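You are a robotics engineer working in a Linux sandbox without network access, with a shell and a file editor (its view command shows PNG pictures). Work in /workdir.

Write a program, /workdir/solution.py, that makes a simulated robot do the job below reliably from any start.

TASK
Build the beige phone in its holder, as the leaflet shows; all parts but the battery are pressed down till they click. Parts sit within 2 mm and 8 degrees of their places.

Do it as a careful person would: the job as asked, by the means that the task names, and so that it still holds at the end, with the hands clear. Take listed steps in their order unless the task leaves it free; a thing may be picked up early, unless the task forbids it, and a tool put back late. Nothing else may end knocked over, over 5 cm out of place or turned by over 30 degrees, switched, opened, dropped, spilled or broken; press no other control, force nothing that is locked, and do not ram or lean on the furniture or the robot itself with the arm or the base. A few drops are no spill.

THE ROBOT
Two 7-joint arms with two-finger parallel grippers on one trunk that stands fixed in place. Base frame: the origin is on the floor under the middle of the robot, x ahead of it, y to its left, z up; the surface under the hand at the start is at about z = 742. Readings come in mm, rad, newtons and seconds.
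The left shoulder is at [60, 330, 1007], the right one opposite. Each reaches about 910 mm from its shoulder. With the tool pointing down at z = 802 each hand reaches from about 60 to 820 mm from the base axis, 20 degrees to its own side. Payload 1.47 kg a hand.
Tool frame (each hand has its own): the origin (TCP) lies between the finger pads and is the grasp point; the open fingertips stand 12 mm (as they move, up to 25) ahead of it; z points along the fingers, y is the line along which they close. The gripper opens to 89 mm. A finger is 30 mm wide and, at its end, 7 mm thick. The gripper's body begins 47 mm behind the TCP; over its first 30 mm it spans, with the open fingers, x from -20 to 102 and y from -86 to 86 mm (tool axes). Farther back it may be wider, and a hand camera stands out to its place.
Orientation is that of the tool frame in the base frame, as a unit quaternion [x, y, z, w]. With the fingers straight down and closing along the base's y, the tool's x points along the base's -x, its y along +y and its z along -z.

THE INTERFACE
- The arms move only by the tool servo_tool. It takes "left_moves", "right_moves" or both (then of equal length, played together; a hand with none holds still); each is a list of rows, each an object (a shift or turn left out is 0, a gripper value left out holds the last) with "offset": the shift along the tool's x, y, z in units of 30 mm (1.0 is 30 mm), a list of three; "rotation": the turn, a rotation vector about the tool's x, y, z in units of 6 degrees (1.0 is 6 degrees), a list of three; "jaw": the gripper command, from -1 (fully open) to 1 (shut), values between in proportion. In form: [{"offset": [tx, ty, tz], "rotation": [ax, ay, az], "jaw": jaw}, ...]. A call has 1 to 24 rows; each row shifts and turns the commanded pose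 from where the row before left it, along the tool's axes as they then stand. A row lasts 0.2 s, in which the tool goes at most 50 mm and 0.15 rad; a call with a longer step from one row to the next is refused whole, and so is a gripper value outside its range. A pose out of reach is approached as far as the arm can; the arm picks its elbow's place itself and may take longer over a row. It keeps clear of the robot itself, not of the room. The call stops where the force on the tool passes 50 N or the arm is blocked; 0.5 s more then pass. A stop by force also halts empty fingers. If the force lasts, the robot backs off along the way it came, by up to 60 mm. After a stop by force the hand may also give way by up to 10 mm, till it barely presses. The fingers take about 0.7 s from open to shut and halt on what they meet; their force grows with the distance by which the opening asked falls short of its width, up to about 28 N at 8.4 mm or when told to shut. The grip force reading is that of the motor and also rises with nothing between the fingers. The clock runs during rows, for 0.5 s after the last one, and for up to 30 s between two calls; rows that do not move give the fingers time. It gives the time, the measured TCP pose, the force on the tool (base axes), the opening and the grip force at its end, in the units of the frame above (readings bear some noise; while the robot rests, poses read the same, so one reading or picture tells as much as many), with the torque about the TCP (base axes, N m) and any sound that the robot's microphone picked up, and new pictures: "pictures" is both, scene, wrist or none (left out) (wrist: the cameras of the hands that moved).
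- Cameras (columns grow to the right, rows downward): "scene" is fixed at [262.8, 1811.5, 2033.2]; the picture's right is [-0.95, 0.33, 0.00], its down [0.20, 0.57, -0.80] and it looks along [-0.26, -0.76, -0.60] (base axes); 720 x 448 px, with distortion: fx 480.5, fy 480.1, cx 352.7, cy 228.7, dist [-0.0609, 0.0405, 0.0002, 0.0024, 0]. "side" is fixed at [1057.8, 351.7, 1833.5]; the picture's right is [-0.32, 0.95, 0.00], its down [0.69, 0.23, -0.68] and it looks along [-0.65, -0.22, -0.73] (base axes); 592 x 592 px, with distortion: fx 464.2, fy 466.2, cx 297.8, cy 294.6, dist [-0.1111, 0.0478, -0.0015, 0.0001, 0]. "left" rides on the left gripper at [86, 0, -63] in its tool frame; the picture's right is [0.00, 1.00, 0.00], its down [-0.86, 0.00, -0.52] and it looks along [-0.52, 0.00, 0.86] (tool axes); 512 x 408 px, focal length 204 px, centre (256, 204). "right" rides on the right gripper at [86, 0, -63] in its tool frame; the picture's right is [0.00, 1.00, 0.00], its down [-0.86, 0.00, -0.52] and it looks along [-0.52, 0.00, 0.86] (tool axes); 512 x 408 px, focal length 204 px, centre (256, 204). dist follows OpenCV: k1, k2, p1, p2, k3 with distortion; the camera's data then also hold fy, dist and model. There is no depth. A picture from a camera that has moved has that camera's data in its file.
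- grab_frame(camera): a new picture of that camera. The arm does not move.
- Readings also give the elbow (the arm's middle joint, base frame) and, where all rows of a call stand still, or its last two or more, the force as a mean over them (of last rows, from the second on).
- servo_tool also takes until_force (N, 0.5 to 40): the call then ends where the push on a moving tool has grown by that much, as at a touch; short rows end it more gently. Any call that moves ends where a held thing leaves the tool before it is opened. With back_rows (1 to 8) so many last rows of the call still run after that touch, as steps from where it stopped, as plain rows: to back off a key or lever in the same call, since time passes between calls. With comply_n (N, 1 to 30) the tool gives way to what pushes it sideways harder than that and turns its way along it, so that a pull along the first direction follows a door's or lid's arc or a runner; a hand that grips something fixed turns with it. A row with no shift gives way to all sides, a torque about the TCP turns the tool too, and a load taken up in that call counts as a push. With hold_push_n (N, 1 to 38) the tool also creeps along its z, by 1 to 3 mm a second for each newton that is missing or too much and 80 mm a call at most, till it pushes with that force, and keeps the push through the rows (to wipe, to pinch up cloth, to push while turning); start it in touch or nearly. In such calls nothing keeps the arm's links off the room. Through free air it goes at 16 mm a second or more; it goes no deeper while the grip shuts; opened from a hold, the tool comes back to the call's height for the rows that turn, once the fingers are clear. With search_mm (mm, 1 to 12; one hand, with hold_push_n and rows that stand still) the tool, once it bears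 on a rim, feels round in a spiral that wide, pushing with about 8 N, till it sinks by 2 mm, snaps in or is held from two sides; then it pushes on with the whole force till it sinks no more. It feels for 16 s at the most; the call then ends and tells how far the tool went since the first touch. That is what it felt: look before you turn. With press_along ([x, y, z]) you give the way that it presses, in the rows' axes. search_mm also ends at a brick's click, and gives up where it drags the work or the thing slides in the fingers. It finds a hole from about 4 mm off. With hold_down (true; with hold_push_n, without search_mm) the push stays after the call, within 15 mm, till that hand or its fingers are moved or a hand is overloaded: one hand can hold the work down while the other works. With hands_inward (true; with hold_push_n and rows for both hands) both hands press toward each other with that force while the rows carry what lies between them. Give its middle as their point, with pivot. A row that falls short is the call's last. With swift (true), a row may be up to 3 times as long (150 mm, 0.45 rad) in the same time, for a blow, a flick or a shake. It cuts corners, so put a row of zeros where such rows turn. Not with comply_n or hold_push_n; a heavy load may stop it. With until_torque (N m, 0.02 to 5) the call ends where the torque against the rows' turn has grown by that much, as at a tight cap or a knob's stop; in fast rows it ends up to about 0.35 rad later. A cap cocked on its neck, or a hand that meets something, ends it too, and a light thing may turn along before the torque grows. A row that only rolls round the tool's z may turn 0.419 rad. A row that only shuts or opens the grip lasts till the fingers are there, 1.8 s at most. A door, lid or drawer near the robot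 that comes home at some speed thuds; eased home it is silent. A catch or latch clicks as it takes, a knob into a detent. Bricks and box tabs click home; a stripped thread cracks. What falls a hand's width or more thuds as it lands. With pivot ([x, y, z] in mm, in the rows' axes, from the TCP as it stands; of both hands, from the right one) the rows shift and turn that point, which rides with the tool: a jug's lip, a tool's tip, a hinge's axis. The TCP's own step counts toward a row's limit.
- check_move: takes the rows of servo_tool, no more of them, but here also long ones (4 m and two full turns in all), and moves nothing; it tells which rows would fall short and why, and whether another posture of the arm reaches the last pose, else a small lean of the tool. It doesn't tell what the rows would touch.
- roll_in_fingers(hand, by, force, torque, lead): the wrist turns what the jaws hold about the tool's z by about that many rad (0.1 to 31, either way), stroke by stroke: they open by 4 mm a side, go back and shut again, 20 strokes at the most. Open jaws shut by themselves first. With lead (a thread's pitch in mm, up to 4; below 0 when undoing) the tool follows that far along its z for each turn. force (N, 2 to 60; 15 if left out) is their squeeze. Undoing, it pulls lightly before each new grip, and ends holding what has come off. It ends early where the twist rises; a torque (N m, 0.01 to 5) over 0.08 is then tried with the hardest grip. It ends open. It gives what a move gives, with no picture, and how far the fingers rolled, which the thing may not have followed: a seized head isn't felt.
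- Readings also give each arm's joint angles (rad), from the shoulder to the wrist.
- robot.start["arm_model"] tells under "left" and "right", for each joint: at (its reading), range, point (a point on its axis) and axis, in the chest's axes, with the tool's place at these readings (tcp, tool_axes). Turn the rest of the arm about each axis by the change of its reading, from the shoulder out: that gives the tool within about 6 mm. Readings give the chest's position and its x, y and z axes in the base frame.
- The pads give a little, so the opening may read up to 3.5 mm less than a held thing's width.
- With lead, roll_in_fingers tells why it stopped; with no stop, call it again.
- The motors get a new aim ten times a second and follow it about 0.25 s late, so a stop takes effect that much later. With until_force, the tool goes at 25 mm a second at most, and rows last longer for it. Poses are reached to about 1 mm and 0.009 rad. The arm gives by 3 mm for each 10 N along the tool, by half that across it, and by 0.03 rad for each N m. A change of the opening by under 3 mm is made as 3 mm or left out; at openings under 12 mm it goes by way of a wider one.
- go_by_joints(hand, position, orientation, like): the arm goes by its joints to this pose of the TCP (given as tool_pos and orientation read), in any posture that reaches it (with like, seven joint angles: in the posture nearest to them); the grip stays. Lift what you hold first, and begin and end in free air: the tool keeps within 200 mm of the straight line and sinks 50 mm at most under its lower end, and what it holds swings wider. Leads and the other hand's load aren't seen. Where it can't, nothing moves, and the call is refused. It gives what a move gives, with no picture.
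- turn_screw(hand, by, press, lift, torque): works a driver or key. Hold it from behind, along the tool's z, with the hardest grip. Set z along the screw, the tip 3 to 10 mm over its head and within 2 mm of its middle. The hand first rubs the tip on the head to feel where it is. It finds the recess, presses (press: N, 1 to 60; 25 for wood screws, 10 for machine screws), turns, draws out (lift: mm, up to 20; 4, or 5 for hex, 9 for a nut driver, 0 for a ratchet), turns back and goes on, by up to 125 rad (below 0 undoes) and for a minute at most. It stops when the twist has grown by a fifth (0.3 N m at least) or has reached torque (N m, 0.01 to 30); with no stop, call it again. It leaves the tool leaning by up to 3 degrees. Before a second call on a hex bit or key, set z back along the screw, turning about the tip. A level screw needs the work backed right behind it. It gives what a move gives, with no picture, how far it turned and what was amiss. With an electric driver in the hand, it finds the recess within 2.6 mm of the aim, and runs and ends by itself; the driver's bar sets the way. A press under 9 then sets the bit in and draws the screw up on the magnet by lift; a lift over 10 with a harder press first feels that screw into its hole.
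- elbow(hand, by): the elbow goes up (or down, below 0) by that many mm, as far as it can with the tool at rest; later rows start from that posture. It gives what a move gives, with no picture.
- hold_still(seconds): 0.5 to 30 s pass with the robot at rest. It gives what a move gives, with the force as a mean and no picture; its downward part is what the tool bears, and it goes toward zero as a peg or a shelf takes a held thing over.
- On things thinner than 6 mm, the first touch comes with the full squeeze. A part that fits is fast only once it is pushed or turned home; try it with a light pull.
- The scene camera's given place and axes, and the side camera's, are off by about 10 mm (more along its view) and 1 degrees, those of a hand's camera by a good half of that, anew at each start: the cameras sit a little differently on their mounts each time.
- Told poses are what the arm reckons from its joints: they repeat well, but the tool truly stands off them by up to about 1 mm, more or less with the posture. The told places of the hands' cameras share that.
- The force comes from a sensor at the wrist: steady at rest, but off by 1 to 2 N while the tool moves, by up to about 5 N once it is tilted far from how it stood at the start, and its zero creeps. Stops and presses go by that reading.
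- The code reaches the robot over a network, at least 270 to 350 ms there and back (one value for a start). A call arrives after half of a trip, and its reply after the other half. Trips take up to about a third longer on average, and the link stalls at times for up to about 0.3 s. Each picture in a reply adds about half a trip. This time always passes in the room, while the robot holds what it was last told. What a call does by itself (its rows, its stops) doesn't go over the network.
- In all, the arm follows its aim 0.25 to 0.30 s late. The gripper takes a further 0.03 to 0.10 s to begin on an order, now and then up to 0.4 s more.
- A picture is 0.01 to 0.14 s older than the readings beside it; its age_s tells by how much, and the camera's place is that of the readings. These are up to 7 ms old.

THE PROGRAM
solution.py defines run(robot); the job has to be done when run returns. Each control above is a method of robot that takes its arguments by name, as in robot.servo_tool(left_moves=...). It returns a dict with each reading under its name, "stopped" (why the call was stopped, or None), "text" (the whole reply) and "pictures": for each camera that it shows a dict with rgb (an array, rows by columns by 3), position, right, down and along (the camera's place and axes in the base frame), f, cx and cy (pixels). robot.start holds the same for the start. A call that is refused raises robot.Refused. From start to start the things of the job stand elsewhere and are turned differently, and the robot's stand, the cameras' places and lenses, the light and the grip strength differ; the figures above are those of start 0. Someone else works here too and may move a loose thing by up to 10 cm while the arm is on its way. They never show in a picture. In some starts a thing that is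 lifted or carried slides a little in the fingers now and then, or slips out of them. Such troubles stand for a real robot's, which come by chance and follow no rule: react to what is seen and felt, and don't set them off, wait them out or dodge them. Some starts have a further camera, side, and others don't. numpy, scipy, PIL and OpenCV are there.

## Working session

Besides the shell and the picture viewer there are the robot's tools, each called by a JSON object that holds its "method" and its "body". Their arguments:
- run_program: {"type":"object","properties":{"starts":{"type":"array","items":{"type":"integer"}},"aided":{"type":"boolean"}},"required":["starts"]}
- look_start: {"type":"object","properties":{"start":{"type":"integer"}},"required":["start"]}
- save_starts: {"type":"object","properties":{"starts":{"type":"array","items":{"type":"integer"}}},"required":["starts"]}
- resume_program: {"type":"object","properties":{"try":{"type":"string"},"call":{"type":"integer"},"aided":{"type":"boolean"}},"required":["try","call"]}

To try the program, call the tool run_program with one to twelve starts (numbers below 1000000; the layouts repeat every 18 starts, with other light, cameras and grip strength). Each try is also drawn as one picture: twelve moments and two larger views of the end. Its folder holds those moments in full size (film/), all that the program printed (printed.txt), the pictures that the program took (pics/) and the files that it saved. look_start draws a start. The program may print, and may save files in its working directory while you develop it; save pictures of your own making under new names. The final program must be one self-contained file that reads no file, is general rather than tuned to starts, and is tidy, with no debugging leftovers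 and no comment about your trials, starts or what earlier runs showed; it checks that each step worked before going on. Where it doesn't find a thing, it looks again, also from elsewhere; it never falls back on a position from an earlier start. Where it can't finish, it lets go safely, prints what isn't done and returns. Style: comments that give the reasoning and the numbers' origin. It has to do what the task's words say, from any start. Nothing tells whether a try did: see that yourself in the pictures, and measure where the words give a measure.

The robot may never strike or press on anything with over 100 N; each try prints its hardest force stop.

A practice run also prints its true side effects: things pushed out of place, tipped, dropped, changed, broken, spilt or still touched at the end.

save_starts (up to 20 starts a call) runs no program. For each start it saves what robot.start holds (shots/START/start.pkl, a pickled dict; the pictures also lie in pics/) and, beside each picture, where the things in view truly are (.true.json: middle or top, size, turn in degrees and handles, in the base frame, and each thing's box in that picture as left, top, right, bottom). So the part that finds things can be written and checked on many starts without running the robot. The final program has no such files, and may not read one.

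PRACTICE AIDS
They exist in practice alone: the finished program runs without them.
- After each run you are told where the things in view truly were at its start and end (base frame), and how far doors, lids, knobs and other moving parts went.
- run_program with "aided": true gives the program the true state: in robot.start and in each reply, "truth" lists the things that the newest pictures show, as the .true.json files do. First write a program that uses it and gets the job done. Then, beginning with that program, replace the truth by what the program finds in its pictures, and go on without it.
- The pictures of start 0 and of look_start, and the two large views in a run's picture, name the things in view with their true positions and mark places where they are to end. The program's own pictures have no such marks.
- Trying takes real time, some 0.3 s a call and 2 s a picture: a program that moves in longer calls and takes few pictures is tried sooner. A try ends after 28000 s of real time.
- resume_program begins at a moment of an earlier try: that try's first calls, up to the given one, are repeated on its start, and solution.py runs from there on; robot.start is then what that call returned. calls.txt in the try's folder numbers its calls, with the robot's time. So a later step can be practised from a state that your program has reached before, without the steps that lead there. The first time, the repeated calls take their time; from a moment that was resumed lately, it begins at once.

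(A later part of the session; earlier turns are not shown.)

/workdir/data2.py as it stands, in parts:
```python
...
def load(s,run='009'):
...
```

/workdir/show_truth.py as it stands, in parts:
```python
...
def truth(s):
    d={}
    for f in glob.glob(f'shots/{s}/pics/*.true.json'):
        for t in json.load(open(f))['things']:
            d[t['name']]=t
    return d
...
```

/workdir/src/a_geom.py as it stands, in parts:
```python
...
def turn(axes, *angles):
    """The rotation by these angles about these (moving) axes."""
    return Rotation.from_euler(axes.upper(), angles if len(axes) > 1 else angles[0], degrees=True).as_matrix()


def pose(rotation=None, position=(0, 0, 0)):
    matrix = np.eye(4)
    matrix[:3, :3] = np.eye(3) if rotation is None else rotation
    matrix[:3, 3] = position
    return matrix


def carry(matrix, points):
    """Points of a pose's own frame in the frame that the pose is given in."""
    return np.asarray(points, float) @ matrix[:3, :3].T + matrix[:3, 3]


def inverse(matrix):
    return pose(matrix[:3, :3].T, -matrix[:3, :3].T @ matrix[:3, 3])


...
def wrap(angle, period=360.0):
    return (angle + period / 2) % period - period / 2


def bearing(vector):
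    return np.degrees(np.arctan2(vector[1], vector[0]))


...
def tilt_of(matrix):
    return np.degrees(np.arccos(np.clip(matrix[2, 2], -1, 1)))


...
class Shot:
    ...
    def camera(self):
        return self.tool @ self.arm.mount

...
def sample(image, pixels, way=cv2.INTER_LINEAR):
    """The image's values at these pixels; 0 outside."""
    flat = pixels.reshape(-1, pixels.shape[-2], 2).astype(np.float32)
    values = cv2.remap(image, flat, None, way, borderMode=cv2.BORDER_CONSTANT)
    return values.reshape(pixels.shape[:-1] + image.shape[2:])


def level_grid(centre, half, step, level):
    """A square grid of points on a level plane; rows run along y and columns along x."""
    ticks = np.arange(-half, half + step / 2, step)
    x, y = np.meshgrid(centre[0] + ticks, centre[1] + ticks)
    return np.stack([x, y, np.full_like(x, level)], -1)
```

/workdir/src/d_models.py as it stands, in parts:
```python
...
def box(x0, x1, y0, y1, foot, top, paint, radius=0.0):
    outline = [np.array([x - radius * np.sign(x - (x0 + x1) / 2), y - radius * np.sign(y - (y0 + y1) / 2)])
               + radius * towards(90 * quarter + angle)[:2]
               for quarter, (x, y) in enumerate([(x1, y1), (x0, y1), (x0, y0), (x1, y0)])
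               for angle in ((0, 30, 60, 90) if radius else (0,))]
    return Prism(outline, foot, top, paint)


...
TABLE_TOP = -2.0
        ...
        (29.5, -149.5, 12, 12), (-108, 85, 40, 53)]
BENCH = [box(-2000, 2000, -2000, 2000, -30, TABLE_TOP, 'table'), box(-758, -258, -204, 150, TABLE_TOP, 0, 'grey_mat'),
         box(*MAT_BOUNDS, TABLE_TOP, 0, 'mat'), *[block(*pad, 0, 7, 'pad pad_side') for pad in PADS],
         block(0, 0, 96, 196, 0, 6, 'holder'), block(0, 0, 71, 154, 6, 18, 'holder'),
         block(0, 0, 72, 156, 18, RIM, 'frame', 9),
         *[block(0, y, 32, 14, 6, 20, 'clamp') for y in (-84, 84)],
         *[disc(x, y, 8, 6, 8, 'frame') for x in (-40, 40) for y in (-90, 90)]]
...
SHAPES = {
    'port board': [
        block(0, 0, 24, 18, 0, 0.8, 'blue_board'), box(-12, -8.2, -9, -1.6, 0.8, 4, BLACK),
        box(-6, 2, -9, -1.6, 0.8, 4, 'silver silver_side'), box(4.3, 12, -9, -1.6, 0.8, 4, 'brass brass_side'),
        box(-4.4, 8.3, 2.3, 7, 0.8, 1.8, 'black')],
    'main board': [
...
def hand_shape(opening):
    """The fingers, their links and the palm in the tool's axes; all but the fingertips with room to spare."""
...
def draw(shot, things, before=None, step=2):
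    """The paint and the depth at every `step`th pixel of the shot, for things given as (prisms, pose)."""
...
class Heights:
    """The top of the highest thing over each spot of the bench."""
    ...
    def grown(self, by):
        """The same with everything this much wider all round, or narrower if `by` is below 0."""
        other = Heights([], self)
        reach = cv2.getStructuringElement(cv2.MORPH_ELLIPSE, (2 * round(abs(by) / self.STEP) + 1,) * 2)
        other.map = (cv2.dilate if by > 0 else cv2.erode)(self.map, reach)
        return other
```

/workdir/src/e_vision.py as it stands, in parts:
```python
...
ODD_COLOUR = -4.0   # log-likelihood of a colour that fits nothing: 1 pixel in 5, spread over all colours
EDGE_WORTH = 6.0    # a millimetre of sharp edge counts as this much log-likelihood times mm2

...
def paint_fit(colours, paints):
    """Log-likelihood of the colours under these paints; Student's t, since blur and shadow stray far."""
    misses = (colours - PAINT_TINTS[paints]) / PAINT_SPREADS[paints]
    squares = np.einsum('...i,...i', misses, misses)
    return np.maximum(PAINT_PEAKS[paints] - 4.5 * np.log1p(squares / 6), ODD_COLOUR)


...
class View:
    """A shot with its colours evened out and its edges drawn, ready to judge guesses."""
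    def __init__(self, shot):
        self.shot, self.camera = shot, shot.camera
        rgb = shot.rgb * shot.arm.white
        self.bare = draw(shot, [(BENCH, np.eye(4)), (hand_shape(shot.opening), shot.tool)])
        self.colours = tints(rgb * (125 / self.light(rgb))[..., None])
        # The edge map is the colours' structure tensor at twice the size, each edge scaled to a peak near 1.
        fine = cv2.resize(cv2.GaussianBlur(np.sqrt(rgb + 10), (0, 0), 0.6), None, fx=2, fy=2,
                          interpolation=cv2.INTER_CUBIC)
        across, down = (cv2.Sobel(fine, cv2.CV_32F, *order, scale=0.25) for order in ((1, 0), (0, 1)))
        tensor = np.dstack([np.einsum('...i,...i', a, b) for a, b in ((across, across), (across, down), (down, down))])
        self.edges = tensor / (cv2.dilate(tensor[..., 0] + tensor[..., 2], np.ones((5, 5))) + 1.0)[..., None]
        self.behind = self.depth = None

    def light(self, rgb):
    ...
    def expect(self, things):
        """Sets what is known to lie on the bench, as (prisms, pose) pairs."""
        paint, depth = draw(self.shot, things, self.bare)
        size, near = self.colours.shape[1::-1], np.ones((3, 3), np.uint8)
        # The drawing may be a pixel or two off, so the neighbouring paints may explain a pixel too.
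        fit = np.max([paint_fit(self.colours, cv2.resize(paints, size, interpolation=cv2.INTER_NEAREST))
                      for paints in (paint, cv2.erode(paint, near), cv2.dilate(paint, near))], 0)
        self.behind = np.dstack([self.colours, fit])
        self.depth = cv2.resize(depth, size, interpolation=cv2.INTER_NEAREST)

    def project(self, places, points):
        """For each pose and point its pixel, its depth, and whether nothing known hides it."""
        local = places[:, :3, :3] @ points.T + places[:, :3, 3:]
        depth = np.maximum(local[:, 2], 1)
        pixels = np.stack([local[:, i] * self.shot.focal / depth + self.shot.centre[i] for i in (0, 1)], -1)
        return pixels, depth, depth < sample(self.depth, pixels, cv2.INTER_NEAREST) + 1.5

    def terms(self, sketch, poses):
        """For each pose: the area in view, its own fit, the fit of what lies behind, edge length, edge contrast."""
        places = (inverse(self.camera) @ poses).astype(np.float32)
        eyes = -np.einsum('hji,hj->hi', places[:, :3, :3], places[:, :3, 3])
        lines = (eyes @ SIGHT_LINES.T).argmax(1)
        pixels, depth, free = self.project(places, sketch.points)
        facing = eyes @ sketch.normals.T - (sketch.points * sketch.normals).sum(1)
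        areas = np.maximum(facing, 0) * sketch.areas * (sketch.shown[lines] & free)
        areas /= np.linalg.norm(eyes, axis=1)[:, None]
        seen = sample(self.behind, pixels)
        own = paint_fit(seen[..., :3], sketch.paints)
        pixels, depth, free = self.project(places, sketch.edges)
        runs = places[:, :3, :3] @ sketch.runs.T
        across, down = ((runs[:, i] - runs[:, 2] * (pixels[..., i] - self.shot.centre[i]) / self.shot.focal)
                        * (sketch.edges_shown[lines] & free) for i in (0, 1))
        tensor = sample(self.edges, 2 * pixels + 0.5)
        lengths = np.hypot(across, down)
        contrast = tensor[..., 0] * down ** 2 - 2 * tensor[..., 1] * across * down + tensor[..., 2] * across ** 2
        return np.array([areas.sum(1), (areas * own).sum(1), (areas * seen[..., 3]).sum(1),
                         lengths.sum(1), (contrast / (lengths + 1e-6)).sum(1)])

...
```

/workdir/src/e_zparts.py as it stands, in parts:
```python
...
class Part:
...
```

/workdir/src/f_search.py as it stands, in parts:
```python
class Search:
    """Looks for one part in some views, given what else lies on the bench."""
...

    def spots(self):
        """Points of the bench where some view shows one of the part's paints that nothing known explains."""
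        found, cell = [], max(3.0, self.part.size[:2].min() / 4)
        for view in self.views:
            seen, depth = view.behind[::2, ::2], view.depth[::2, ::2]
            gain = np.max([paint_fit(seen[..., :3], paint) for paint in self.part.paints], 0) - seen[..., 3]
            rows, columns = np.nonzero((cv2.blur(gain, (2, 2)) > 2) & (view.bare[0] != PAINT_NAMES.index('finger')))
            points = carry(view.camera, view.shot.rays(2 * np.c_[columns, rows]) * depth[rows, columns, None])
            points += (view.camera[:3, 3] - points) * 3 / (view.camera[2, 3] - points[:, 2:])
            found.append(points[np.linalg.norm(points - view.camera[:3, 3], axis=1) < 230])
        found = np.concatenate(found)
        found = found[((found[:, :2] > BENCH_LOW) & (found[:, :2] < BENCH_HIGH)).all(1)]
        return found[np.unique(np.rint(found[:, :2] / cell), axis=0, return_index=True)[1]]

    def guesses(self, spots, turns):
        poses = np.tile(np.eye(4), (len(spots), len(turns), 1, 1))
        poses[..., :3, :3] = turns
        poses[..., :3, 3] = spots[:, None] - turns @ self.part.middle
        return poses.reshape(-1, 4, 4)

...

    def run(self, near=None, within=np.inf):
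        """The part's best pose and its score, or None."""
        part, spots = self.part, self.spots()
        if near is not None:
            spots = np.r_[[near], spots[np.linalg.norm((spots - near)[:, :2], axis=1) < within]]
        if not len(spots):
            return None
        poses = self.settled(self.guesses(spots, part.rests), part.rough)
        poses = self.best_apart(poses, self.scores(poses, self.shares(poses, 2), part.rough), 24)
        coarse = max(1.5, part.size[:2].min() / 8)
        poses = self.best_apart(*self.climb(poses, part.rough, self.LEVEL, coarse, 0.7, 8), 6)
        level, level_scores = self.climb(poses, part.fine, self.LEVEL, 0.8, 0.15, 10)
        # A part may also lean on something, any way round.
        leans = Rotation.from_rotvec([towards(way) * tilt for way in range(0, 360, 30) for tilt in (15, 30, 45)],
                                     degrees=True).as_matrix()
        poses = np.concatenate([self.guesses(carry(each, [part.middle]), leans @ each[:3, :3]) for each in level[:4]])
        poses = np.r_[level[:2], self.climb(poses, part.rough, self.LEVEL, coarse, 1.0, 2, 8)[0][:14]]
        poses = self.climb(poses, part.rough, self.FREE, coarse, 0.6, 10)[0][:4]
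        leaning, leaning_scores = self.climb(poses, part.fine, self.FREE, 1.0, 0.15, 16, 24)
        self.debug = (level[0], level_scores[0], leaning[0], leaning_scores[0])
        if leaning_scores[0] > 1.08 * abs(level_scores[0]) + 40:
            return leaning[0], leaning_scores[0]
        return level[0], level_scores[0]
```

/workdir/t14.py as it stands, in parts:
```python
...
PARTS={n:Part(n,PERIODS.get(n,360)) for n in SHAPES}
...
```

```bash
cd /workdir; python3 - <<'E'
s=open('/workdir/src/f_search.py').read()
i=s.index('    def spots('); j=s.index('    def guesses(')
s=s[:i]+'''    def spots(self, low, high):
        """The points between these bounds round which the views show most of the part's paints, unexplained."""
        step, width = 2.0, self.part.size[:2].min()
        grid = np.dstack(np.meshgrid(*map(np.arange, low, high, (step, step)), [0.0]))
        grid[..., 2] = self.bare.at(grid) + 3
        gains, weights = np.zeros((2, *grid.shape[:2]), np.float32)
        for view in self.views:
            pixels, _, free = view.project(inverse(view.camera)[None], grid.reshape(-1, 3))
            seen = sample(view.behind, pixels.reshape(*gains.shape, 2))
            weight = free.reshape(gains.shape) * (150 / np.linalg.norm(grid - view.camera[:3, 3], axis=-1)) ** 6
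            used = weight > 0.01
            gain = np.max([paint_fit(seen[used, :3], paint) for paint in self.part.paints], 0) - seen[used, 3]
            gains[used] += weight[used] * np.maximum(gain, 0)
            weights[used] += weight[used]
        gains /= weights + 0.01
        # Taking off the wider surroundings keeps large things of the same colour from crowding the part out.
        patch = cv2.GaussianBlur(gains, (0, 0), width / step / 4) - 0.7 * cv2.GaussianBlur(gains, (0, 0), width / step)
        stride = max(1, round(width / step / 5))
        patch, grid = patch[::stride, ::stride].ravel(), grid[::stride, ::stride].reshape(-1, 3)
        best = np.argsort(-patch)[:300]
        return grid[best[patch[best] > 0.3]]

'''+s[j:]
s=s.replace('''    def run(self, near=None, within=np.inf):
        """The part's best pose and its score, or None."""
        part, spots = self.part, self.spots()
        if near is not None:
            spots = np.r_[[near], spots[np.linalg.norm((spots - near)[:, :2], axis=1) < within]]
''','''    def run(self, low=BENCH_LOW, high=BENCH_HIGH):
        """The part's best pose and its score, or None."""
        part, spots = self.part, self.spots(low, high)
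''')
open('/workdir/src/f_search.py','w').write(s)
E
sed -i 's/grid = np.dstack(np.meshgrid(\*map(np.arange, low, high, (step, step)), \[0.0\]))/grid = np.concatenate(np.meshgrid(*map(np.arange, low, high, (step, step)), [0.0]), -1)/' src/f_search.py
export OMP_NUM_THREADS=1 OPENBLAS_NUM_THREADS=1; python3 t14.py 12 -v & python3 t14.py 6 -v > v/o2.txt; wait; cat v/o2.txt
```

```text
Traceback (most recent call last):
  File "/workdir/t14.py", line 20, in <module>
    for s in [int(a) for a in sys.argv[1:] if a[0]!='-']: survey(s)
                                                          ~~~~~~^^^
  File "/workdir/t14.py", line 14, in survey
    se=Search(PARTS[n],views,things,bare,Heights(things,H).grown(1)); r=se.run(); known[n]=r[0]
                                                                        ~~~~~~^^
  File "/workdir/src/f_search.py", line 106, in run
    part, spots = self.part, self.spots(low, high)
                             ~~~~~~~~~~^^^^^^^^^^^
  File "/workdir/src/f_search.py", line 74, in spots
    pixels, _, free = view.project(inverse(view.camera)[None], grid.reshape(-1, 3))
                      ~~~~~~~~~~~~^^^^^^^^^^^^^^^^^^^^^^^^^^^^^^^^^^^^^^^^^^^^^^^^^
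  File "/workdir/src/e_vision.py", line 130, in project
    return pixels, depth, depth < sample(self.depth, pixels, cv2.INTER_NEAREST) + 1.5
                                  ~~~~~~^^^^^^^^^^^^^^^^^^^^^^^^^^^^^^^^^^^^^^^
  File "/workdir/src/a_geom.py", line 124, in sample
    values = cv2.remap(image, flat, None, way, borderMode=cv2.BORDER_CONSTANT)
cv2.error: OpenCV(4.12.0) /io/opencv/modules/imgproc/src/imgwarp.cpp:1713: error: (-215:Assertion failed) dst.cols < SHRT_MAX && dst.rows < SHRT_MAX && src.cols < SHRT_MAX && src.rows < SHRT_MAX in function 'remap'

Traceback (most recent call last):
  File "/workdir/t14.py", line 20, in <module>
    for s in [int(a) for a in sys.argv[1:] if a[0]!='-']: survey(s)
                                                          ~~~~~~^^^
  File "/workdir/t14.py", line 14, in survey
    se=Search(PARTS[n],views,things,bare,Heights(things,H).grown(1)); r=se.run(); known[n]=r[0]
                                                                        ~~~~~~^^
  File "/workdir/src/f_search.py", line 106, in run
    part, spots = self.part, self.spots(low, high)
                             ~~~~~~~~~~^^^^^^^^^^^
  File "/workdir/src/f_search.py", line 74, in spots
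    pixels, _, free = view.project(inverse(view.camera)[None], grid.reshape(-1, 3))
                      ~~~~~~~~~~~~^^^^^^^^^^^^^^^^^^^^^^^^^^^^^^^^^^^^^^^^^^^^^^^^^
  File "/workdir/src/e_vision.py", line 130, in project
    return pixels, depth, depth < sample(self.depth, pixels, cv2.INTER_NEAREST) + 1.5
                                  ~~~~~~^^^^^^^^^^^^^^^^^^^^^^^^^^^^^^^^^^^^^^^
  File "/workdir/src/a_geom.py", line 124, in sample
    values = cv2.remap(image, flat, None, way, borderMode=cv2.BORDER_CONSTANT)
cv2.error: OpenCV(4.12.0) /io/opencv/modules/imgproc/src/imgwarp.cpp:1713: error: (-215:Assertion failed) dst.cols < SHRT_MAX && dst.rows < SHRT_MAX && src.cols < SHRT_MAX && src.rows < SHRT_MAX in function 'remap'
```

```bash
cd /workdir; python3 - <<'E'
s=open('/workdir/src/a_geom.py').read()
i=s.index('    flat = pixels.reshape(-1, pixels.shape[-2], 2)'); j=s.index('def level_grid')
s=s[:i]+'''    count = pixels.size // 2
    rows = np.zeros((count // 1024 + 1, 1024, 2), np.float32)  # OpenCV wants them as a picture
    rows.reshape(-1, 2)[:count] = pixels.reshape(-1, 2)
    values = cv2.remap(image, rows, None, way, borderMode=cv2.BORDER_CONSTANT)
    return values.reshape(-1, *image.shape[2:])[:count].reshape(pixels.shape[:-1] + image.shape[2:])


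'''+s[j:]
open('/workdir/src/a_geom.py','w').write(s)
E
export OMP_NUM_THREADS=1 OPENBLAS_NUM_THREADS=1; python3 t14.py 12 -v & python3 t14.py 6 -v > v/o2.txt; wait; cat v/o2.txt
```

```text
  12 back shell        at [-206.   16.   -0.] err 0.9 dz 0.4 yaw -0 tilt 0/0 level 60797 lean 61154 (0)
  12 battery           at [-109.   81.    7.] err 0.4 dz -0.3 yaw -0 tilt 0/0 level 26340 lean 26352 (0)
  12 upper cover       at [-259. -185.   -0.] err 1.0 dz -0.3 yaw -0 tilt 0/0 level 6335 lean 6024 (0)
  12 flex cable        at [-110.  -62.    3.] err 0.9 dz 0.6 yaw -0 tilt 6/5 level 5012 lean 5617 (6)
  12 main board        at [213.  13.   5.] err 0.5 dz 0.1 yaw 0 tilt 21/19 level 7627 lean 8996 (21)
  12 lower cover       at [-131. -166.    2.] err 0.8 dz -0.2 yaw 0 tilt 0/5 level 7105 lean 7336 (3)
  12 camera window     at [ -32. -155.    7.] err 1.1 dz -0.8 yaw -0 tilt 0/0 level 3989 lean 4011 (1)
  12 port board        at [79. 52. -0.] err 1.0 dz -0.2 yaw -0 tilt 0/0 level 2293 lean 2298 (0)
  12 speaker box       at [  13. -166.    0.] err 0.8 dz -0.4 yaw -1 tilt 0/0 level 1651 lean 1668 (3)
  12 main camera       at [ -99. -167.    4.] err 0.7 dz -0.0 yaw 0 tilt 42/42 level 462 lean 804 (42)
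!!12 earpiece          at [  -9. -234.    6.] err 282.3 dz 0.5 yaw -12 tilt 147/0 level 455 lean 573 (147)
  12 wide camera       at [ 80. -95.   0.] err 1.3 dz 0.3 yaw 0 tilt 0/0 level 671 lean 675 (2)
  12 headphone socket  at [ 114. -125.    7.] err 0.5 dz -0.6 yaw 0 tilt 0/0 level 551 lean 554 (2)
  12 vibration motor   at [  85. -192.   -0.] err 0.4 dz 0.1 yaw 0 tilt 0/0 level 386 lean 390 (165)
!!12 front camera      at [ -33. -131.    5.] err 0.5 dz -0.6 yaw -0 tilt 180/0 level 392 lean 397 (7)
12 time 15
  6 back shell        at [-202.   37.   -0.] err 1.1 dz 0.3 yaw -1 tilt 0/0 level 62444 lean 62787 (0)
  6 battery           at [-107.   81.    7.] err 0.6 dz -0.3 yaw -0 tilt 0/0 level 26544 lean 26569 (0)
  6 upper cover       at [-255. -150.   -0.] err 2.3 dz -0.2 yaw 0 tilt 0/0 level 7628 lean 6852 (8)
  6 flex cable        at [-129.  -35.    0.] err 0.8 dz 0.0 yaw -1 tilt 0/0 level 5999 lean 6007 (2)
!!6 main board        at [185. 119.   8.] err 1.3 dz 8.2 yaw 2 tilt 32/0 level 1574 lean 5701 (32)
  6 lower cover       at [ -99. -150.    2.] err 1.1 dz -0.2 yaw 0 tilt 0/0 level 7344 lean 7350 (1)
  6 camera window     at [ -26. -155.    7.] err 0.5 dz -0.9 yaw -0 tilt 0/0 level 3954 lean 3971 (2)
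  6 port board        at [156.  -4.  -0.] err 0.5 dz -0.0 yaw -1 tilt 0/0 level 2224 lean 2225 (1)
  6 speaker box       at [  21. -140.    4.] err 1.0 dz -0.4 yaw -2 tilt 26/27 level 1189 lean 1429 (26)
!!6 main camera       at [ 265. -210.   -2.] err 475.1 dz -0.8 yaw -30 tilt 0/180 level 351 lean 401 (51)
  6 earpiece          at [150. -61.  -0.] err 1.1 dz -0.6 yaw 0 tilt 0/0 level 840 lean 849 (3)
  6 wide camera       at [  81. -148.    0.] err 0.4 dz 0.3 yaw -0 tilt 0/0 level 579 lean 623 (3)
  6 headphone socket  at [ 115. -124.    7.] err 0.6 dz -0.2 yaw -0 tilt 0/0 level 557 lean 558 (1)
!!6 vibration motor   at [89. 36. -0.] err 276.9 dz -8.0 yaw 0 tilt 0/0 level 237 lean 241 (4)
!!6 front camera      at [ 281. -212.    4.] err 313.6 dz -2.3 yaw -26 tilt 180/0 level 331 lean 347 (168)
6 time 15
```

```bash
cd /workdir; cat > t15.py <<'E'
from t14 import *
def crop(sh,c,things,half=22,k=8,gam=.7):
    import copy
    p=sh.pixels(np.array(c,float)); d=np.linalg.norm(c-sh.camera[:3,3]); r=half*204/max(carry(inverse(sh.camera),c)[2],1); k=120/r
    M=np.array([[k,0,120-k*p[0]],[0,k,120-k*p[1]]]); b=copy.copy(sh)
    b.rgb=np.clip(255*(cv2.warpAffine(sh.rgb,M,(240,240),flags=cv2.INTER_CUBIC)/255.)**gam,0,255).astype(np.uint8); b.focal=sh.focal*k; b.centre=sh.centre*k+M[:,2]
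    if not things: return b.rgb
    pt,dp=draw(b,things,None,1); e=(pt!=np.roll(pt,1,0))|(pt!=np.roll(pt,1,1)); im=b.rgb.copy(); im[e]=(255,0,255); return im
def sheet(rows,name='v/a.png'):
    w=max(len(r) for r in rows); cv2.imwrite(name,np.vstack([np.hstack(r+[r[0]*0]*(w-len(r))) for r in rows])[...,::-1])
if __name__=='__main__':
    rows=[]
    for a in sys.argv[1:]:
        s,n=a.split(':'); S,A=load(int(s)); T={**S[-1].truth,**[x for x in S if x.tag=='survey'][-1].truth}; c=carry(inverse(S[0].arm.origin),T[n]['centre'])
        sv=sorted([x for x in S if x.tag in('survey','cal')],key=lambda x:np.linalg.norm(x.camera[:3,3]-c))[:5]
        rows.append([crop(x,c,[],PARTS[n].size.max()*.6+8) for x in sv+[x for x in S if x.tag==n][:3]])
    sheet(rows)
E
python3 t15.py "6:main board" "6:main camera" "6:vibration motor" "6:front camera" "5:front camera" "7:front camera" "12:earpiece"
```

```text
(no output)
```

View /workdir/v/a.png

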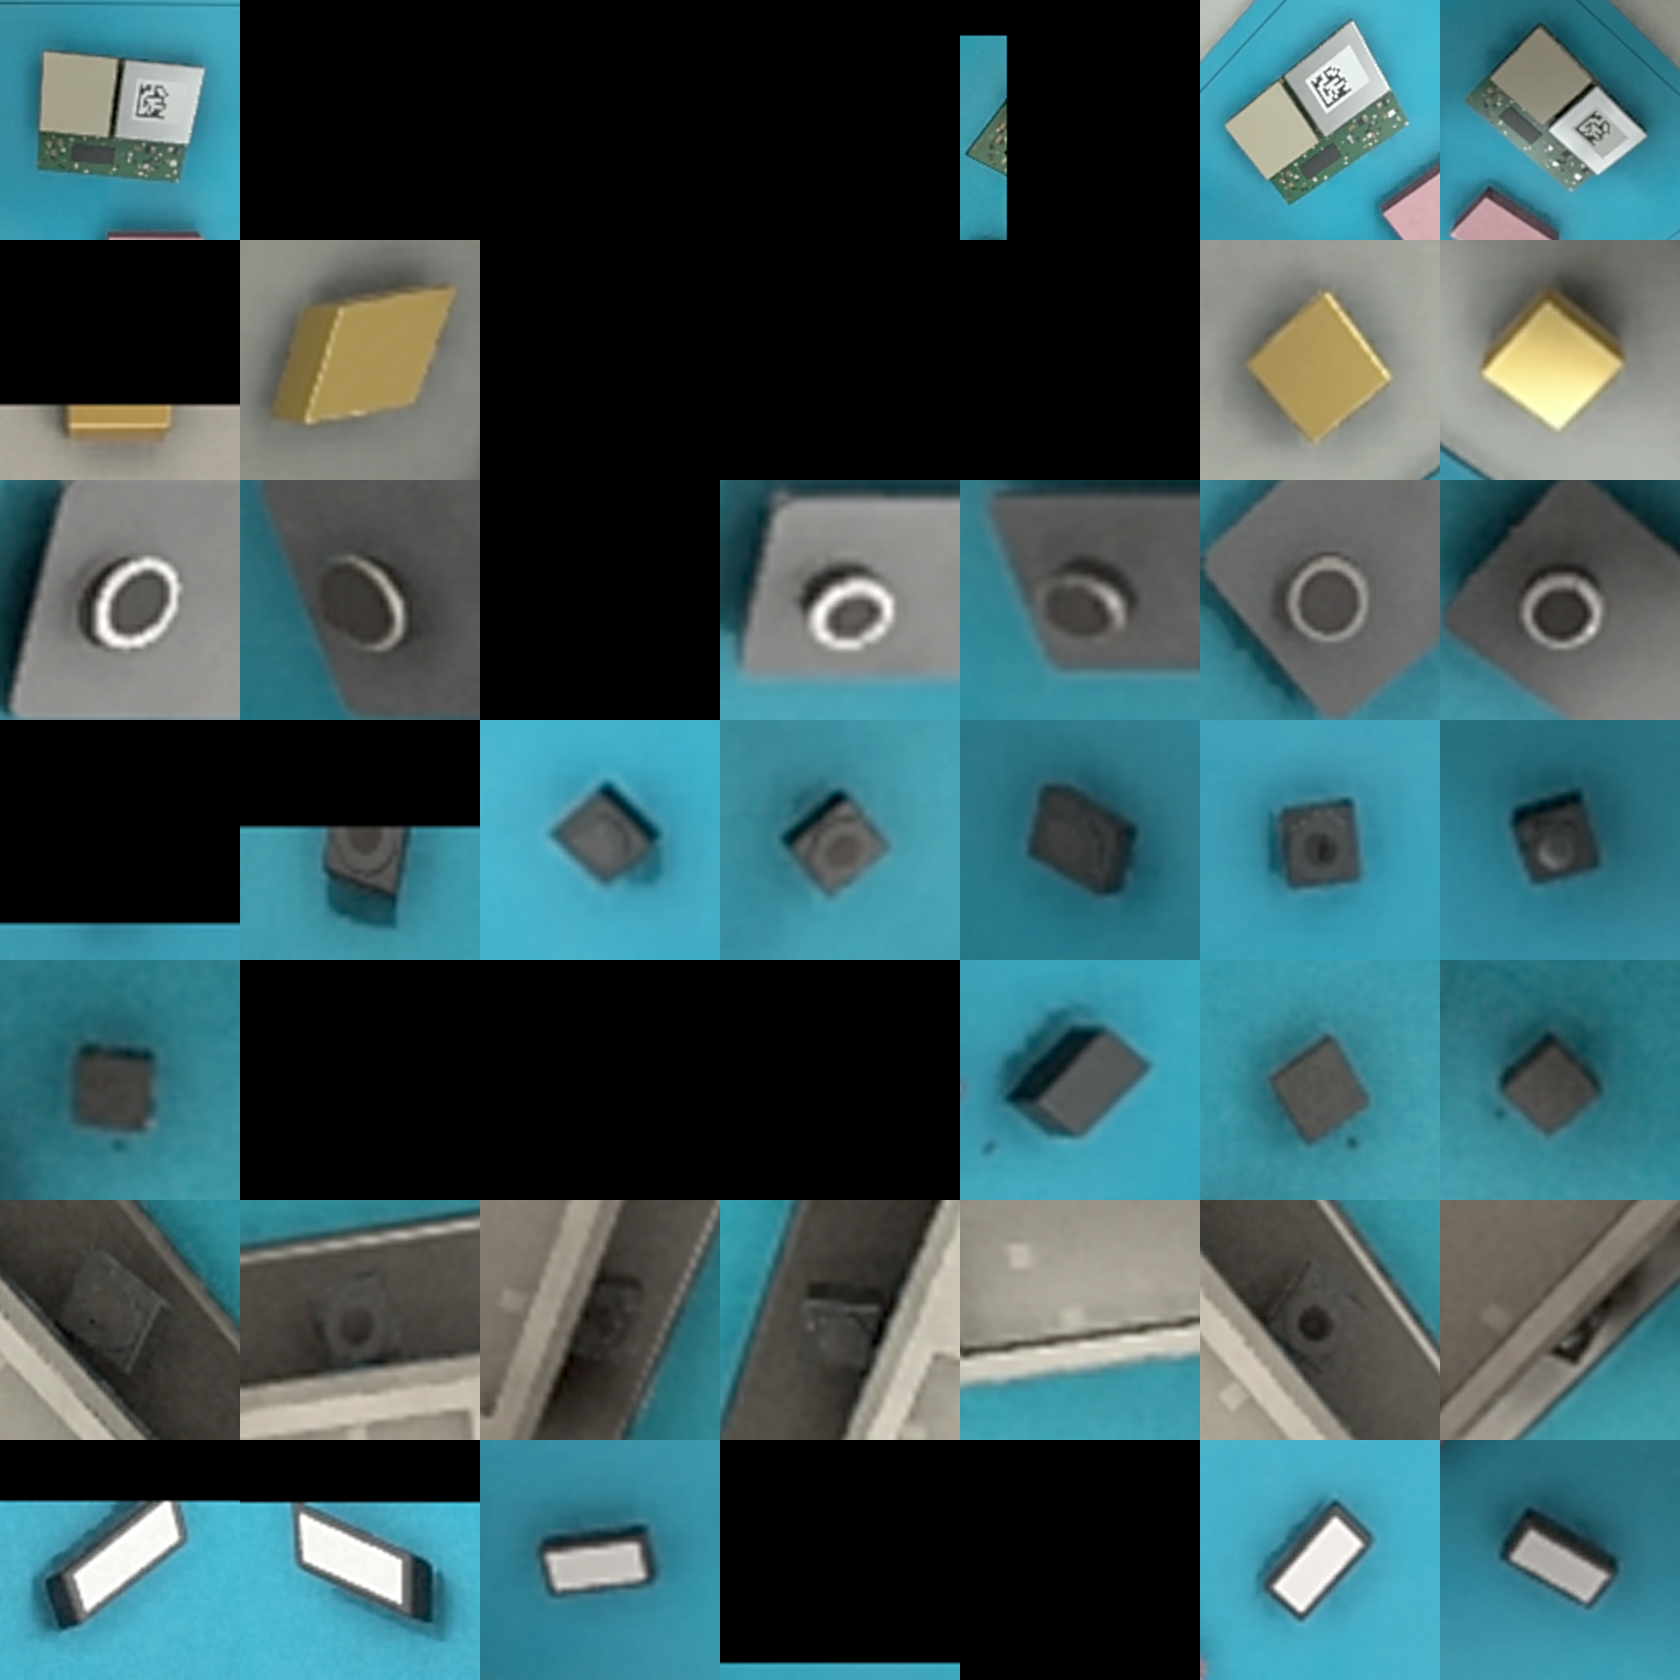

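```bash
cd /workdir; cat > t11.py <<'E'
from data2 import *
ims=[]
for s in [0,2,5,9,12,15]:
    S,A=load(s); g=level_grid((0,0),420,1.5,-2)[::-1]; acc=0;w=1e-12
    for sh in S:
        px=sh.pixels(g); p,d=draw(sh,[(hand_shape(sh.opening),sh.tool)]); c=sample((d>1000).astype(np.float32),px/2,cv2.INTER_NEAREST)*(carry(inverse(sh.camera),g)[...,2]>10); d=np.linalg.norm(g-sh.camera[:3,3],axis=-1); ww=c*(100/d)**12
        acc=acc+ww[...,None]*sample(sh.rgb,px); w=w+ww
    im=(acc/w[...,None]).astype(np.uint8).copy()
    f=lambda x,y:(int((x+420)/1.5),int((420-y)/1.5))
    cv2.rectangle(im,f(-420,-230),f(277,190),(255,0,255),1); ims.append(im[:480])
cv2.imwrite('v/a.png',np.vstack([np.hstack(ims[:3]),np.hstack(ims[3:])])[...,::-1])
E
python3 t11.py
```

```text
(no output)
```

View /workdir/v/a.png

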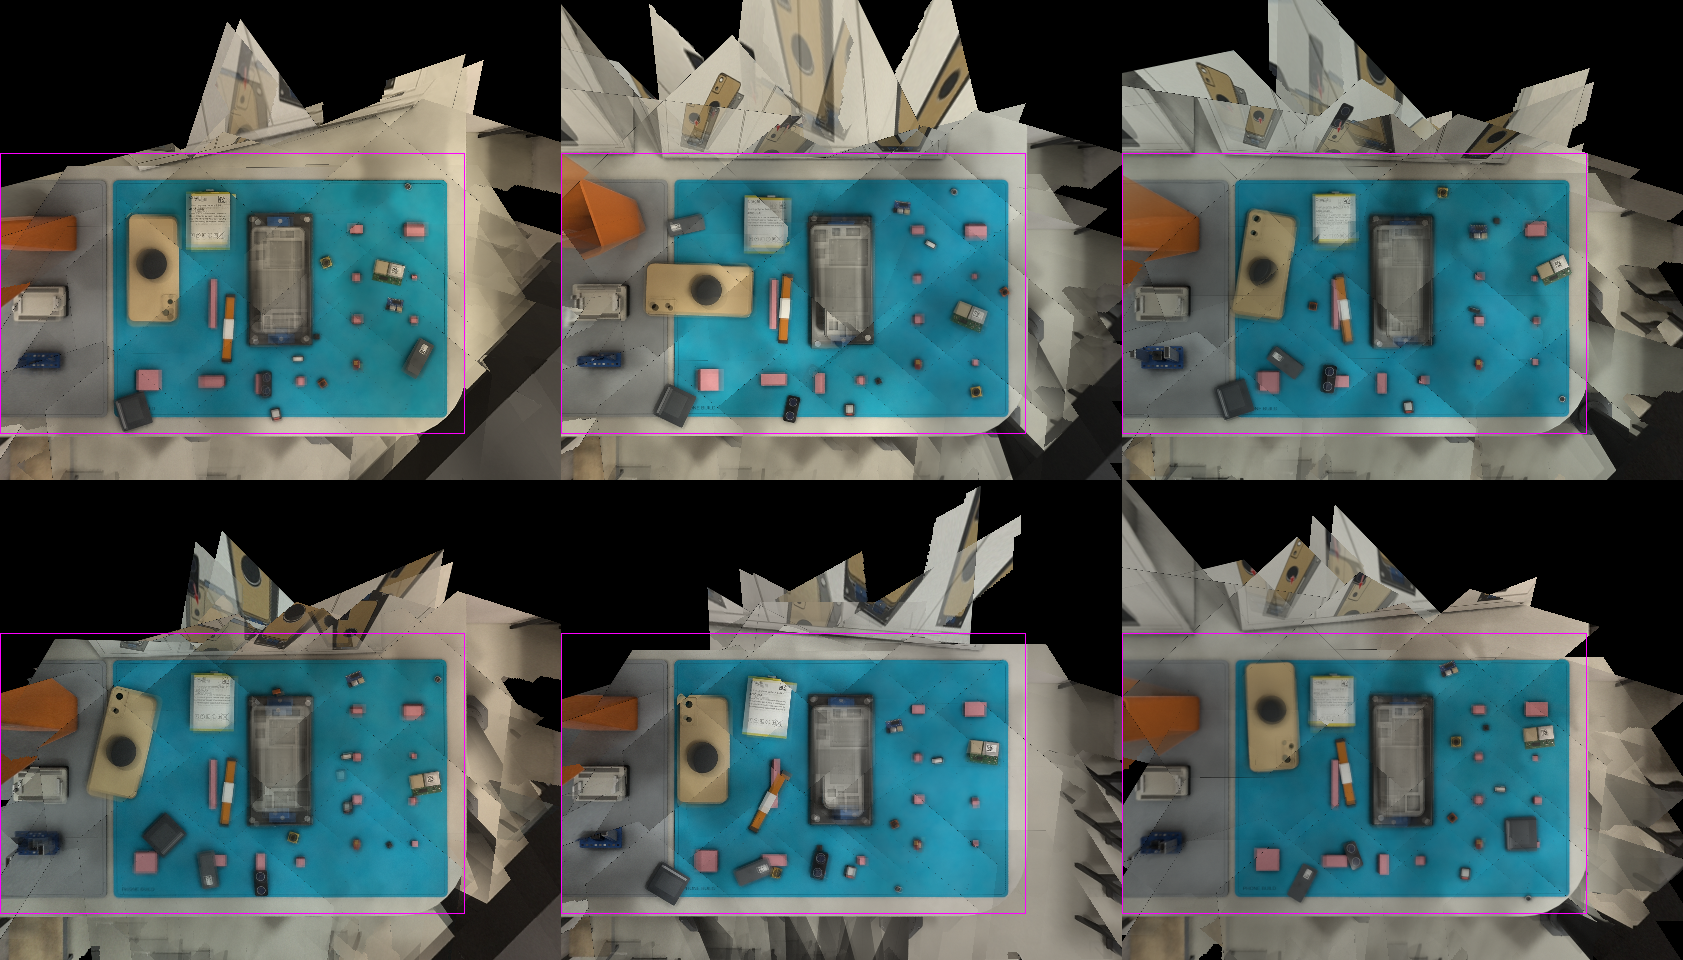

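```bash
cd /workdir; python3 - <<'E'
s=open('/workdir/src/d_models.py').read()
s=s.replace("box(-2000, 2000, -2000, 2000, -30, TABLE_TOP, 'table')","box(-900, 277, -231, 500, -4, TABLE_TOP, 'table', 72)")
open('/workdir/src/d_models.py','w').write(s)
s=open('/workdir/src/e_vision.py').read()
s=s.replace('''        self.edges = tensor / (cv2.dilate(tensor[..., 0] + tensor[..., 2], np.ones((5, 5))) + 1.0)[..., None]
        self.behind = self.depth = None
''','''        peak = cv2.dilate(tensor[..., 0] + tensor[..., 2], np.ones((5, 5)))
        self.edges = tensor * (0.5 / (peak + FAINT_EDGE) + 0.5 / (peak + 2))[..., None]
        self.behind = self.depth = self.plain = None
''')
s=s.replace("EDGE_WORTH = 6.0 ","FAINT_EDGE = 0.1    # squared slope of the faintest edge that matters (black on black); the grain's is 0.02\nEDGE_WORTH = 6.0 ")
s=s.replace('''        self.depth = cv2.resize(depth, size, interpolation=cv2.INTER_NEAREST)
''','''        # Nothing is known of the room beyond the table, so it counts as hidden.
        self.depth = cv2.resize(depth * (depth < 1000), size, interpolation=cv2.INTER_NEAREST)
        self.plain = cv2.resize((cv2.erode(paint, near) == cv2.dilate(paint, near)).astype(np.float32), size)
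''')
s=s.replace('''        return np.array([areas.sum(1), (areas * own).sum(1), (areas * seen[..., 3]).sum(1),
                         lengths.sum(1), (contrast / (lengths + 1e-6)).sum(1)])''','''        news = 0.3 + 0.7 * sample(self.plain, pixels)  # an edge where a known thing has one says little
        return np.array([areas.sum(1), (areas * own).sum(1), (areas * seen[..., 3]).sum(1),
                         (news * lengths).sum(1), (news * contrast / (lengths + 1e-6)).sum(1)])''')
open('/workdir/src/e_vision.py','w').write(s)
s=open('/workdir/src/f_search.py').read()
s=s.replace('''            seen = sample(view.behind, pixels.reshape(*gains.shape, 2))
            weight = free.reshape(gains.shape) * (150 / np.linalg.norm(grid - view.camera[:3, 3], axis=-1)) ** 6
            used = weight > 0.01
            gain = np.max([paint_fit(seen[used, :3], paint) for paint in self.part.paints], 0) - seen[used, 3]
            gains[used] += weight[used] * np.maximum(gain, 0)
''','''            weight = free.reshape(gains.shape) * (150 / np.linalg.norm(grid - view.camera[:3, 3], axis=-1)) ** 6
            used = weight > 0.03
            pixels = pixels[0, used.ravel()]
            seen = sample(view.behind, pixels)
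            own = np.max([paint_fit(seen[:, :3], paint) for paint in self.part.paints], 0)
            edge = sample(view.edges, 2 * pixels + 0.5)[:, ::2].sum(1) * sample(view.plain, pixels)
            gains[used] += weight[used] * (np.maximum(own - seen[:, 3], 0) + 8 * edge * (own > 0))
''')
open('/workdir/src/f_search.py','w').write(s)
E
cat > t14.py <<'E'
from data2 import *
cv2.setNumThreads(1)
PARTS={n:Part(n,PERIODS.get(n,360)) for n in SHAPES}
H=Heights([(BENCH,np.eye(4))]); bare=H.grown(-1)
ORDER=sorted(PARTS,key=lambda n:-PARTS[n].size[:2].prod())
def err(n,P,t,origin):
    T=inverse(origin)@pose(turn('z',t['yaw']),t['centre']); c=carry(P,(0,0,PARTS[n].size[2]/2)); per=PARTS[n].period
    return np.linalg.norm((c-T[:3,3])[:2]),c[2]-(t['centre'][2]-742),wrap(bearing(P[:3,0])-bearing(T[:3,0]),per) if per else 0
def report(s,n,P,t,origin,d,tag=''):
    e=err(n,P,t,origin)
    bad=e[0]>2.5 or abs(tilt_of(P)-t['tilt'])>8 or (abs(e[2])>8 and t['tilt']<20)
    if bad or '-v' in sys.argv: print(f"{'!!' if bad else '  '}{s}{tag} {n:17s} at {P[:3,3].round()} err {e[0]:.1f} dz {e[1]:.1f} yaw {e[2]:.0f} tilt {tilt_of(P):.0f}/{t['tilt']} level {d[1]:.0f} lean {d[3]:.0f} ({tilt_of(d[2]):.0f})",flush=True)
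def mk(n,views,known):
    things=[(SHAPES[m],P) for m,P in known.items() if m!=n]
    return Search(PARTS[n],views,things,bare,Heights(things,H).grown(1))
def survey(s):
    S,A=load(s); cal=[x for x in S if x.tag=='cal']; far=[x for x in S if x.tag in SHAPES and carry(inverse(x.arm.origin),x.truth[x.tag]['centre'])[1]>110][::2]
    views=[View(sh) for sh in S if sh.tag=='survey' or sh in cal[2:4] or sh in far]; T=[x for x in S if x.tag=='survey'][-1].truth; T={**S[-1].truth,**T}
    known={}; t0=time.time(); found={n:(None,14*PARTS[n].size[:2].prod(),None) for n in PARTS}; runs=0
    while found:
        n=max(found,key=lambda n:found[n][1]); P,sc,d=found[n]
        if P is None:
            se=mk(n,views,known); r=se.run(); runs+=1; found[n]=(r[0],r[1],se.debug); continue
        known[n]=P; del found[n]; report(s,n,P,T[n],S[0].arm.origin,d)
        for m,(Q,sc,d) in found.items():
            if Q is not None and np.linalg.norm((P-Q)[:2,3])<(PARTS[n].size.max()+PARTS[m].size.max())/2+5: found[m]=(None,sc,None)
    print(s,'time',round(time.time()-t0),runs); pickle.dump(known,open(f'v/known{s}.pkl','wb'))
if __name__=='__main__':
    for s in [int(a) for a in sys.argv[1:] if a[0]!='-']: survey(s)
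E
export OMP_NUM_THREADS=1 OPENBLAS_NUM_THREADS=1; python3 t14.py 0 1 2 3 4 5 & python3 t14.py 6 7 9 12 14 15 > v/o2.txt; wait; cat v/o2.txt
```

```text
!!0 lower cover       at [ 207. -114.    2.] err 2.8 dz -0.2 yaw 3 tilt 0/6 level 7579 lean 7920 (6)
!!0 front camera      at [ 54. -84.   5.] err 1.6 dz -0.6 yaw 2 tilt 180/0 level 323 lean 321 (179)
0 time 19 18
!!1 battery           at [-109.   84.    7.] err 0.1 dz -0.3 yaw 180 tilt 0/0 level 21672 lean 21688 (0)
!!1 lower cover       at [  55. -113.   -0.] err 1.1 dz 1.7 yaw 2 tilt 0/10 level 7185 lean 7792 (11)
!!1 front camera      at [-134. -200.    5.] err 0.4 dz -0.6 yaw 0 tilt 180/0 level 318 lean 316 (179)
1 time 17 17
!!2 battery           at [-111.   86.    7.] err 0.3 dz -0.3 yaw -180 tilt 0/0 level 20072 lean 20119 (0)
!!2 lower cover       at [-232.   82.    7.] err 1.3 dz 9.2 yaw 0 tilt 24/10 level 3826 lean 4506 (24)
!!2 camera window     at [ -45. -146.   11.] err 54.0 dz 9.4 yaw -7 tilt 50/0 level 817 lean 998 (50)
2 time 19 18
!!3 battery           at [-107.   83.    7.] err 0.4 dz -0.3 yaw -180 tilt 0/0 level 24273 lean 24290 (0)
!!3 lower cover       at [162. -82.  -0.] err 1.0 dz 1.8 yaw 0 tilt 0/10 level 8314 lean 8964 (9)
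!!3 front camera      at [-162.  -48.    5.] err 0.8 dz -0.6 yaw -0 tilt 180/0 level 345 lean 346 (3)
3 time 16 17
!!4 battery           at [-111.   87.    7.] err 0.4 dz -0.3 yaw -180 tilt 0/0 level 25226 lean 25223 (0)
4 time 18 16
!!5 back shell        at [-205.   20.   -0.] err 2.8 dz 0.2 yaw -2 tilt 0/0 level 63267 lean 61422 (0)
!!5 earpiece          at [107. -46.   5.] err 2.3 dz -1.4 yaw 0 tilt 180/90 level 452 lean 464 (169)
!!5 front camera      at [ 243. -213.    5.] err 317.9 dz 0.2 yaw 27 tilt 126/180 level 150 lean 227 (126)
5 time 19 18
!!6 front camera      at [89. 35.  5.] err 0.6 dz -0.6 yaw 0 tilt 180/0 level 353 lean 354 (4)
!!6 vibration motor   at [ 254. -201.    3.] err 373.5 dz -5.2 yaw 0 tilt 42/0 level 78 lean 125 (42)
6 time 19 17
!!7 battery           at [-100.   90.    7.] err 0.5 dz -0.2 yaw -180 tilt 0/0 level 25057 lean 25082 (0)
!!7 main camera       at [ -38. -198.   -0.] err 29.9 dz -0.7 yaw -11 tilt 0/0 level 931 lean 933 (1)
!!7 front camera      at [ 258. -197.    5.] err 320.4 dz -7.2 yaw -0 tilt 127/0 level 134 lean 225 (127)
7 time 23 20
!!9 back shell        at [-236.   22.   -0.] err 3.3 dz 0.2 yaw -2 tilt 0/0 level 53944 lean 55029 (0)
!!9 wide camera       at [-306.   50.    7.] err 308.7 dz -0.1 yaw -15 tilt 143/90 level 376 lean 451 (143)
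!!9 front camera      at [ 163. -126.    5.] err 1.0 dz -0.6 yaw 0 tilt 180/0 level 398 lean 382 (3)
!!9 speaker box       at [ 254. -200.    9.] err 240.1 dz 4.1 yaw 179 tilt 135/0 level 91 lean 217 (135)
9 time 21 19
!!12 front camera      at [ -32. -131.    5.] err 0.4 dz -0.6 yaw 1 tilt 180/0 level 395 lean 404 (7)
12 time 16 15
!!14 battery           at [-105.   92.    7.] err 0.3 dz -0.3 yaw -180 tilt 0/0 level 26783 lean 26778 (0)
!!14 main camera       at [-34. 110.   0.] err 0.2 dz -2.1 yaw -5 tilt 0/32 level 773 lean 727 (164)
!!14 speaker box       at [  37. -191.   -0.] err 83.8 dz -0.8 yaw -51 tilt 0/0 level 691 lean 712 (4)
14 time 22 17
!!15 battery           at [-105.   86.    7.] err 0.7 dz -0.2 yaw -180 tilt 0/0 level 22288 lean 24706 (0)
!!15 lower cover       at [-151. -182.   -0.] err 1.2 dz 1.7 yaw 1 tilt 0/10 level 7375 lean 7970 (11)
15 time 18 18
```

```bash
cd /workdir; python3 - <<'E'
s=open('/workdir/src/d_models.py').read()
s=s.replace("box(-900, 277, -231, 500, -4, TABLE_TOP, 'table', 72)","box(-900, 275, -229, 500, -4, TABLE_TOP, 'table', 85)")
open('/workdir/src/d_models.py','w').write(s)
E
cat > t16.py <<'E'
from t14 import *
import os
def close(s,names):
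    S,A=load(s); known=pickle.load(open(f'v/known{s}.pkl','rb')); out=pickle.load(open(f'v/close{s}.pkl','rb')) if os.path.exists(f'v/close{s}.pkl') else {}
    for n in names:
        sh=[x for x in S if x.tag==n]
        if not sh: continue
        t=sh[-1].truth[n]; c=carry(inverse(sh[0].arm.origin),t['centre'])
        if np.abs(np.array(t['centre'])-sh[0].truth[n]['centre']).max()>1: sh=sh[-1:]
        kn={m:P for m,P in known.items() if m!=n and err(m,P,sh[-1].truth.get(m,t),sh[0].arm.origin)[0]<4}
        se=mk(n,[View(x) for x in sh],kn); r=se.run(c[:2]-15,c[:2]+15)
        if r is None: print(s,n,'none'); continue
        report(s,n,r[0],t,sh[0].arm.origin,se.debug); out[n]=(r[0],[S.index(x) for x in sh],err(n,r[0],t,sh[0].arm.origin),t['tilt'],se.debug)
    pickle.dump(out,open(f'v/close{s}.pkl','wb'))
if __name__=='__main__':
    names=[a for a in sys.argv[1:] if a in PARTS] or ORDER
    for s in [int(a) for a in sys.argv[1:] if a.isdigit()]: close(s,names)
E
export OMP_NUM_THREADS=1 OPENBLAS_NUM_THREADS=1; time python3 t16.py 0 1 2 3 4 5 & python3 t16.py 6 7 9 12 14 15 > v/o2.txt; wait; cat v/o2.txt
```

```text
!!1 front camera      at [-134. -200.    5.] err 0.4 dz -0.6 yaw -1 tilt 180/0 level 394 lean 401 (3)
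!!2 lower cover       at [-233.   81.   -0.] err 0.5 dz 1.8 yaw 1 tilt 0/10 level 8637 lean 9043 (14)
!!3 back shell        at [-232.   87.   -0.] err 3.9 dz 0.2 yaw 3 tilt 0/0 level 66343 lean 70980 (0)
!!4 front camera      at [ -48. -147.    5.] err 0.5 dz -0.4 yaw -2 tilt 180/0 level 419 lean 430 (173)
!!7 front camera      at [41. 34. 11.] err 6.0 dz -2.6 yaw -13 tilt 180/0 level 42 lean 54 (174)
!!9 wide camera       at [ -5. 103.   7.] err 1.9 dz -0.3 yaw -4 tilt 150/90 level 279 lean 347 (150)
!!14 lower cover       at [-19. 137.  -0.] err 0.9 dz 1.8 yaw 2 tilt 0/10 level 8152 lean 8702 (8)
!!14 front camera      at [ 74. 144.   6.] err 0.6 dz -0.1 yaw -1 tilt 180/0 level 421 lean 438 (173)
!!15 camera window     at [ -74. -141.   -0.] err 0.2 dz -4.0 yaw -1 tilt 0/24 level 3733 lean 3948 (24)
!!15 front camera      at [125.  49.   5.] err 1.2 dz -0.6 yaw -1 tilt 180/0 level 421 lean 421 (180)
real	0m48.353s
user	0m47.045s
sys	0m0.805s
```

```bash
cd /workdir; cat > t17.py <<'E'
from t15 import *
rows=[]
D={s:(load(s)[0],pickle.load(open(f'v/close{s}.pkl','rb'))) for s in [0,3,4,6]}
for n in sys.argv[1:]:
    r=[]
    for s,(S,o) in D.items():
        P,idx=o[n][:2]; sh=S[idx[-1]]; c=carry(P,PARTS[n].middle); h=PARTS[n].size.max()*.62+2
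        r+=[crop(sh,c,[],h),crop(sh,c,[(SHAPES[n],P)],h)]
    rows.append(r)
sheet(rows)
E
python3 t17.py "front camera" "wide camera" "main camera" earpiece "vibration motor" "headphone socket" "speaker box" "port board"
```

```text
(no output)
```

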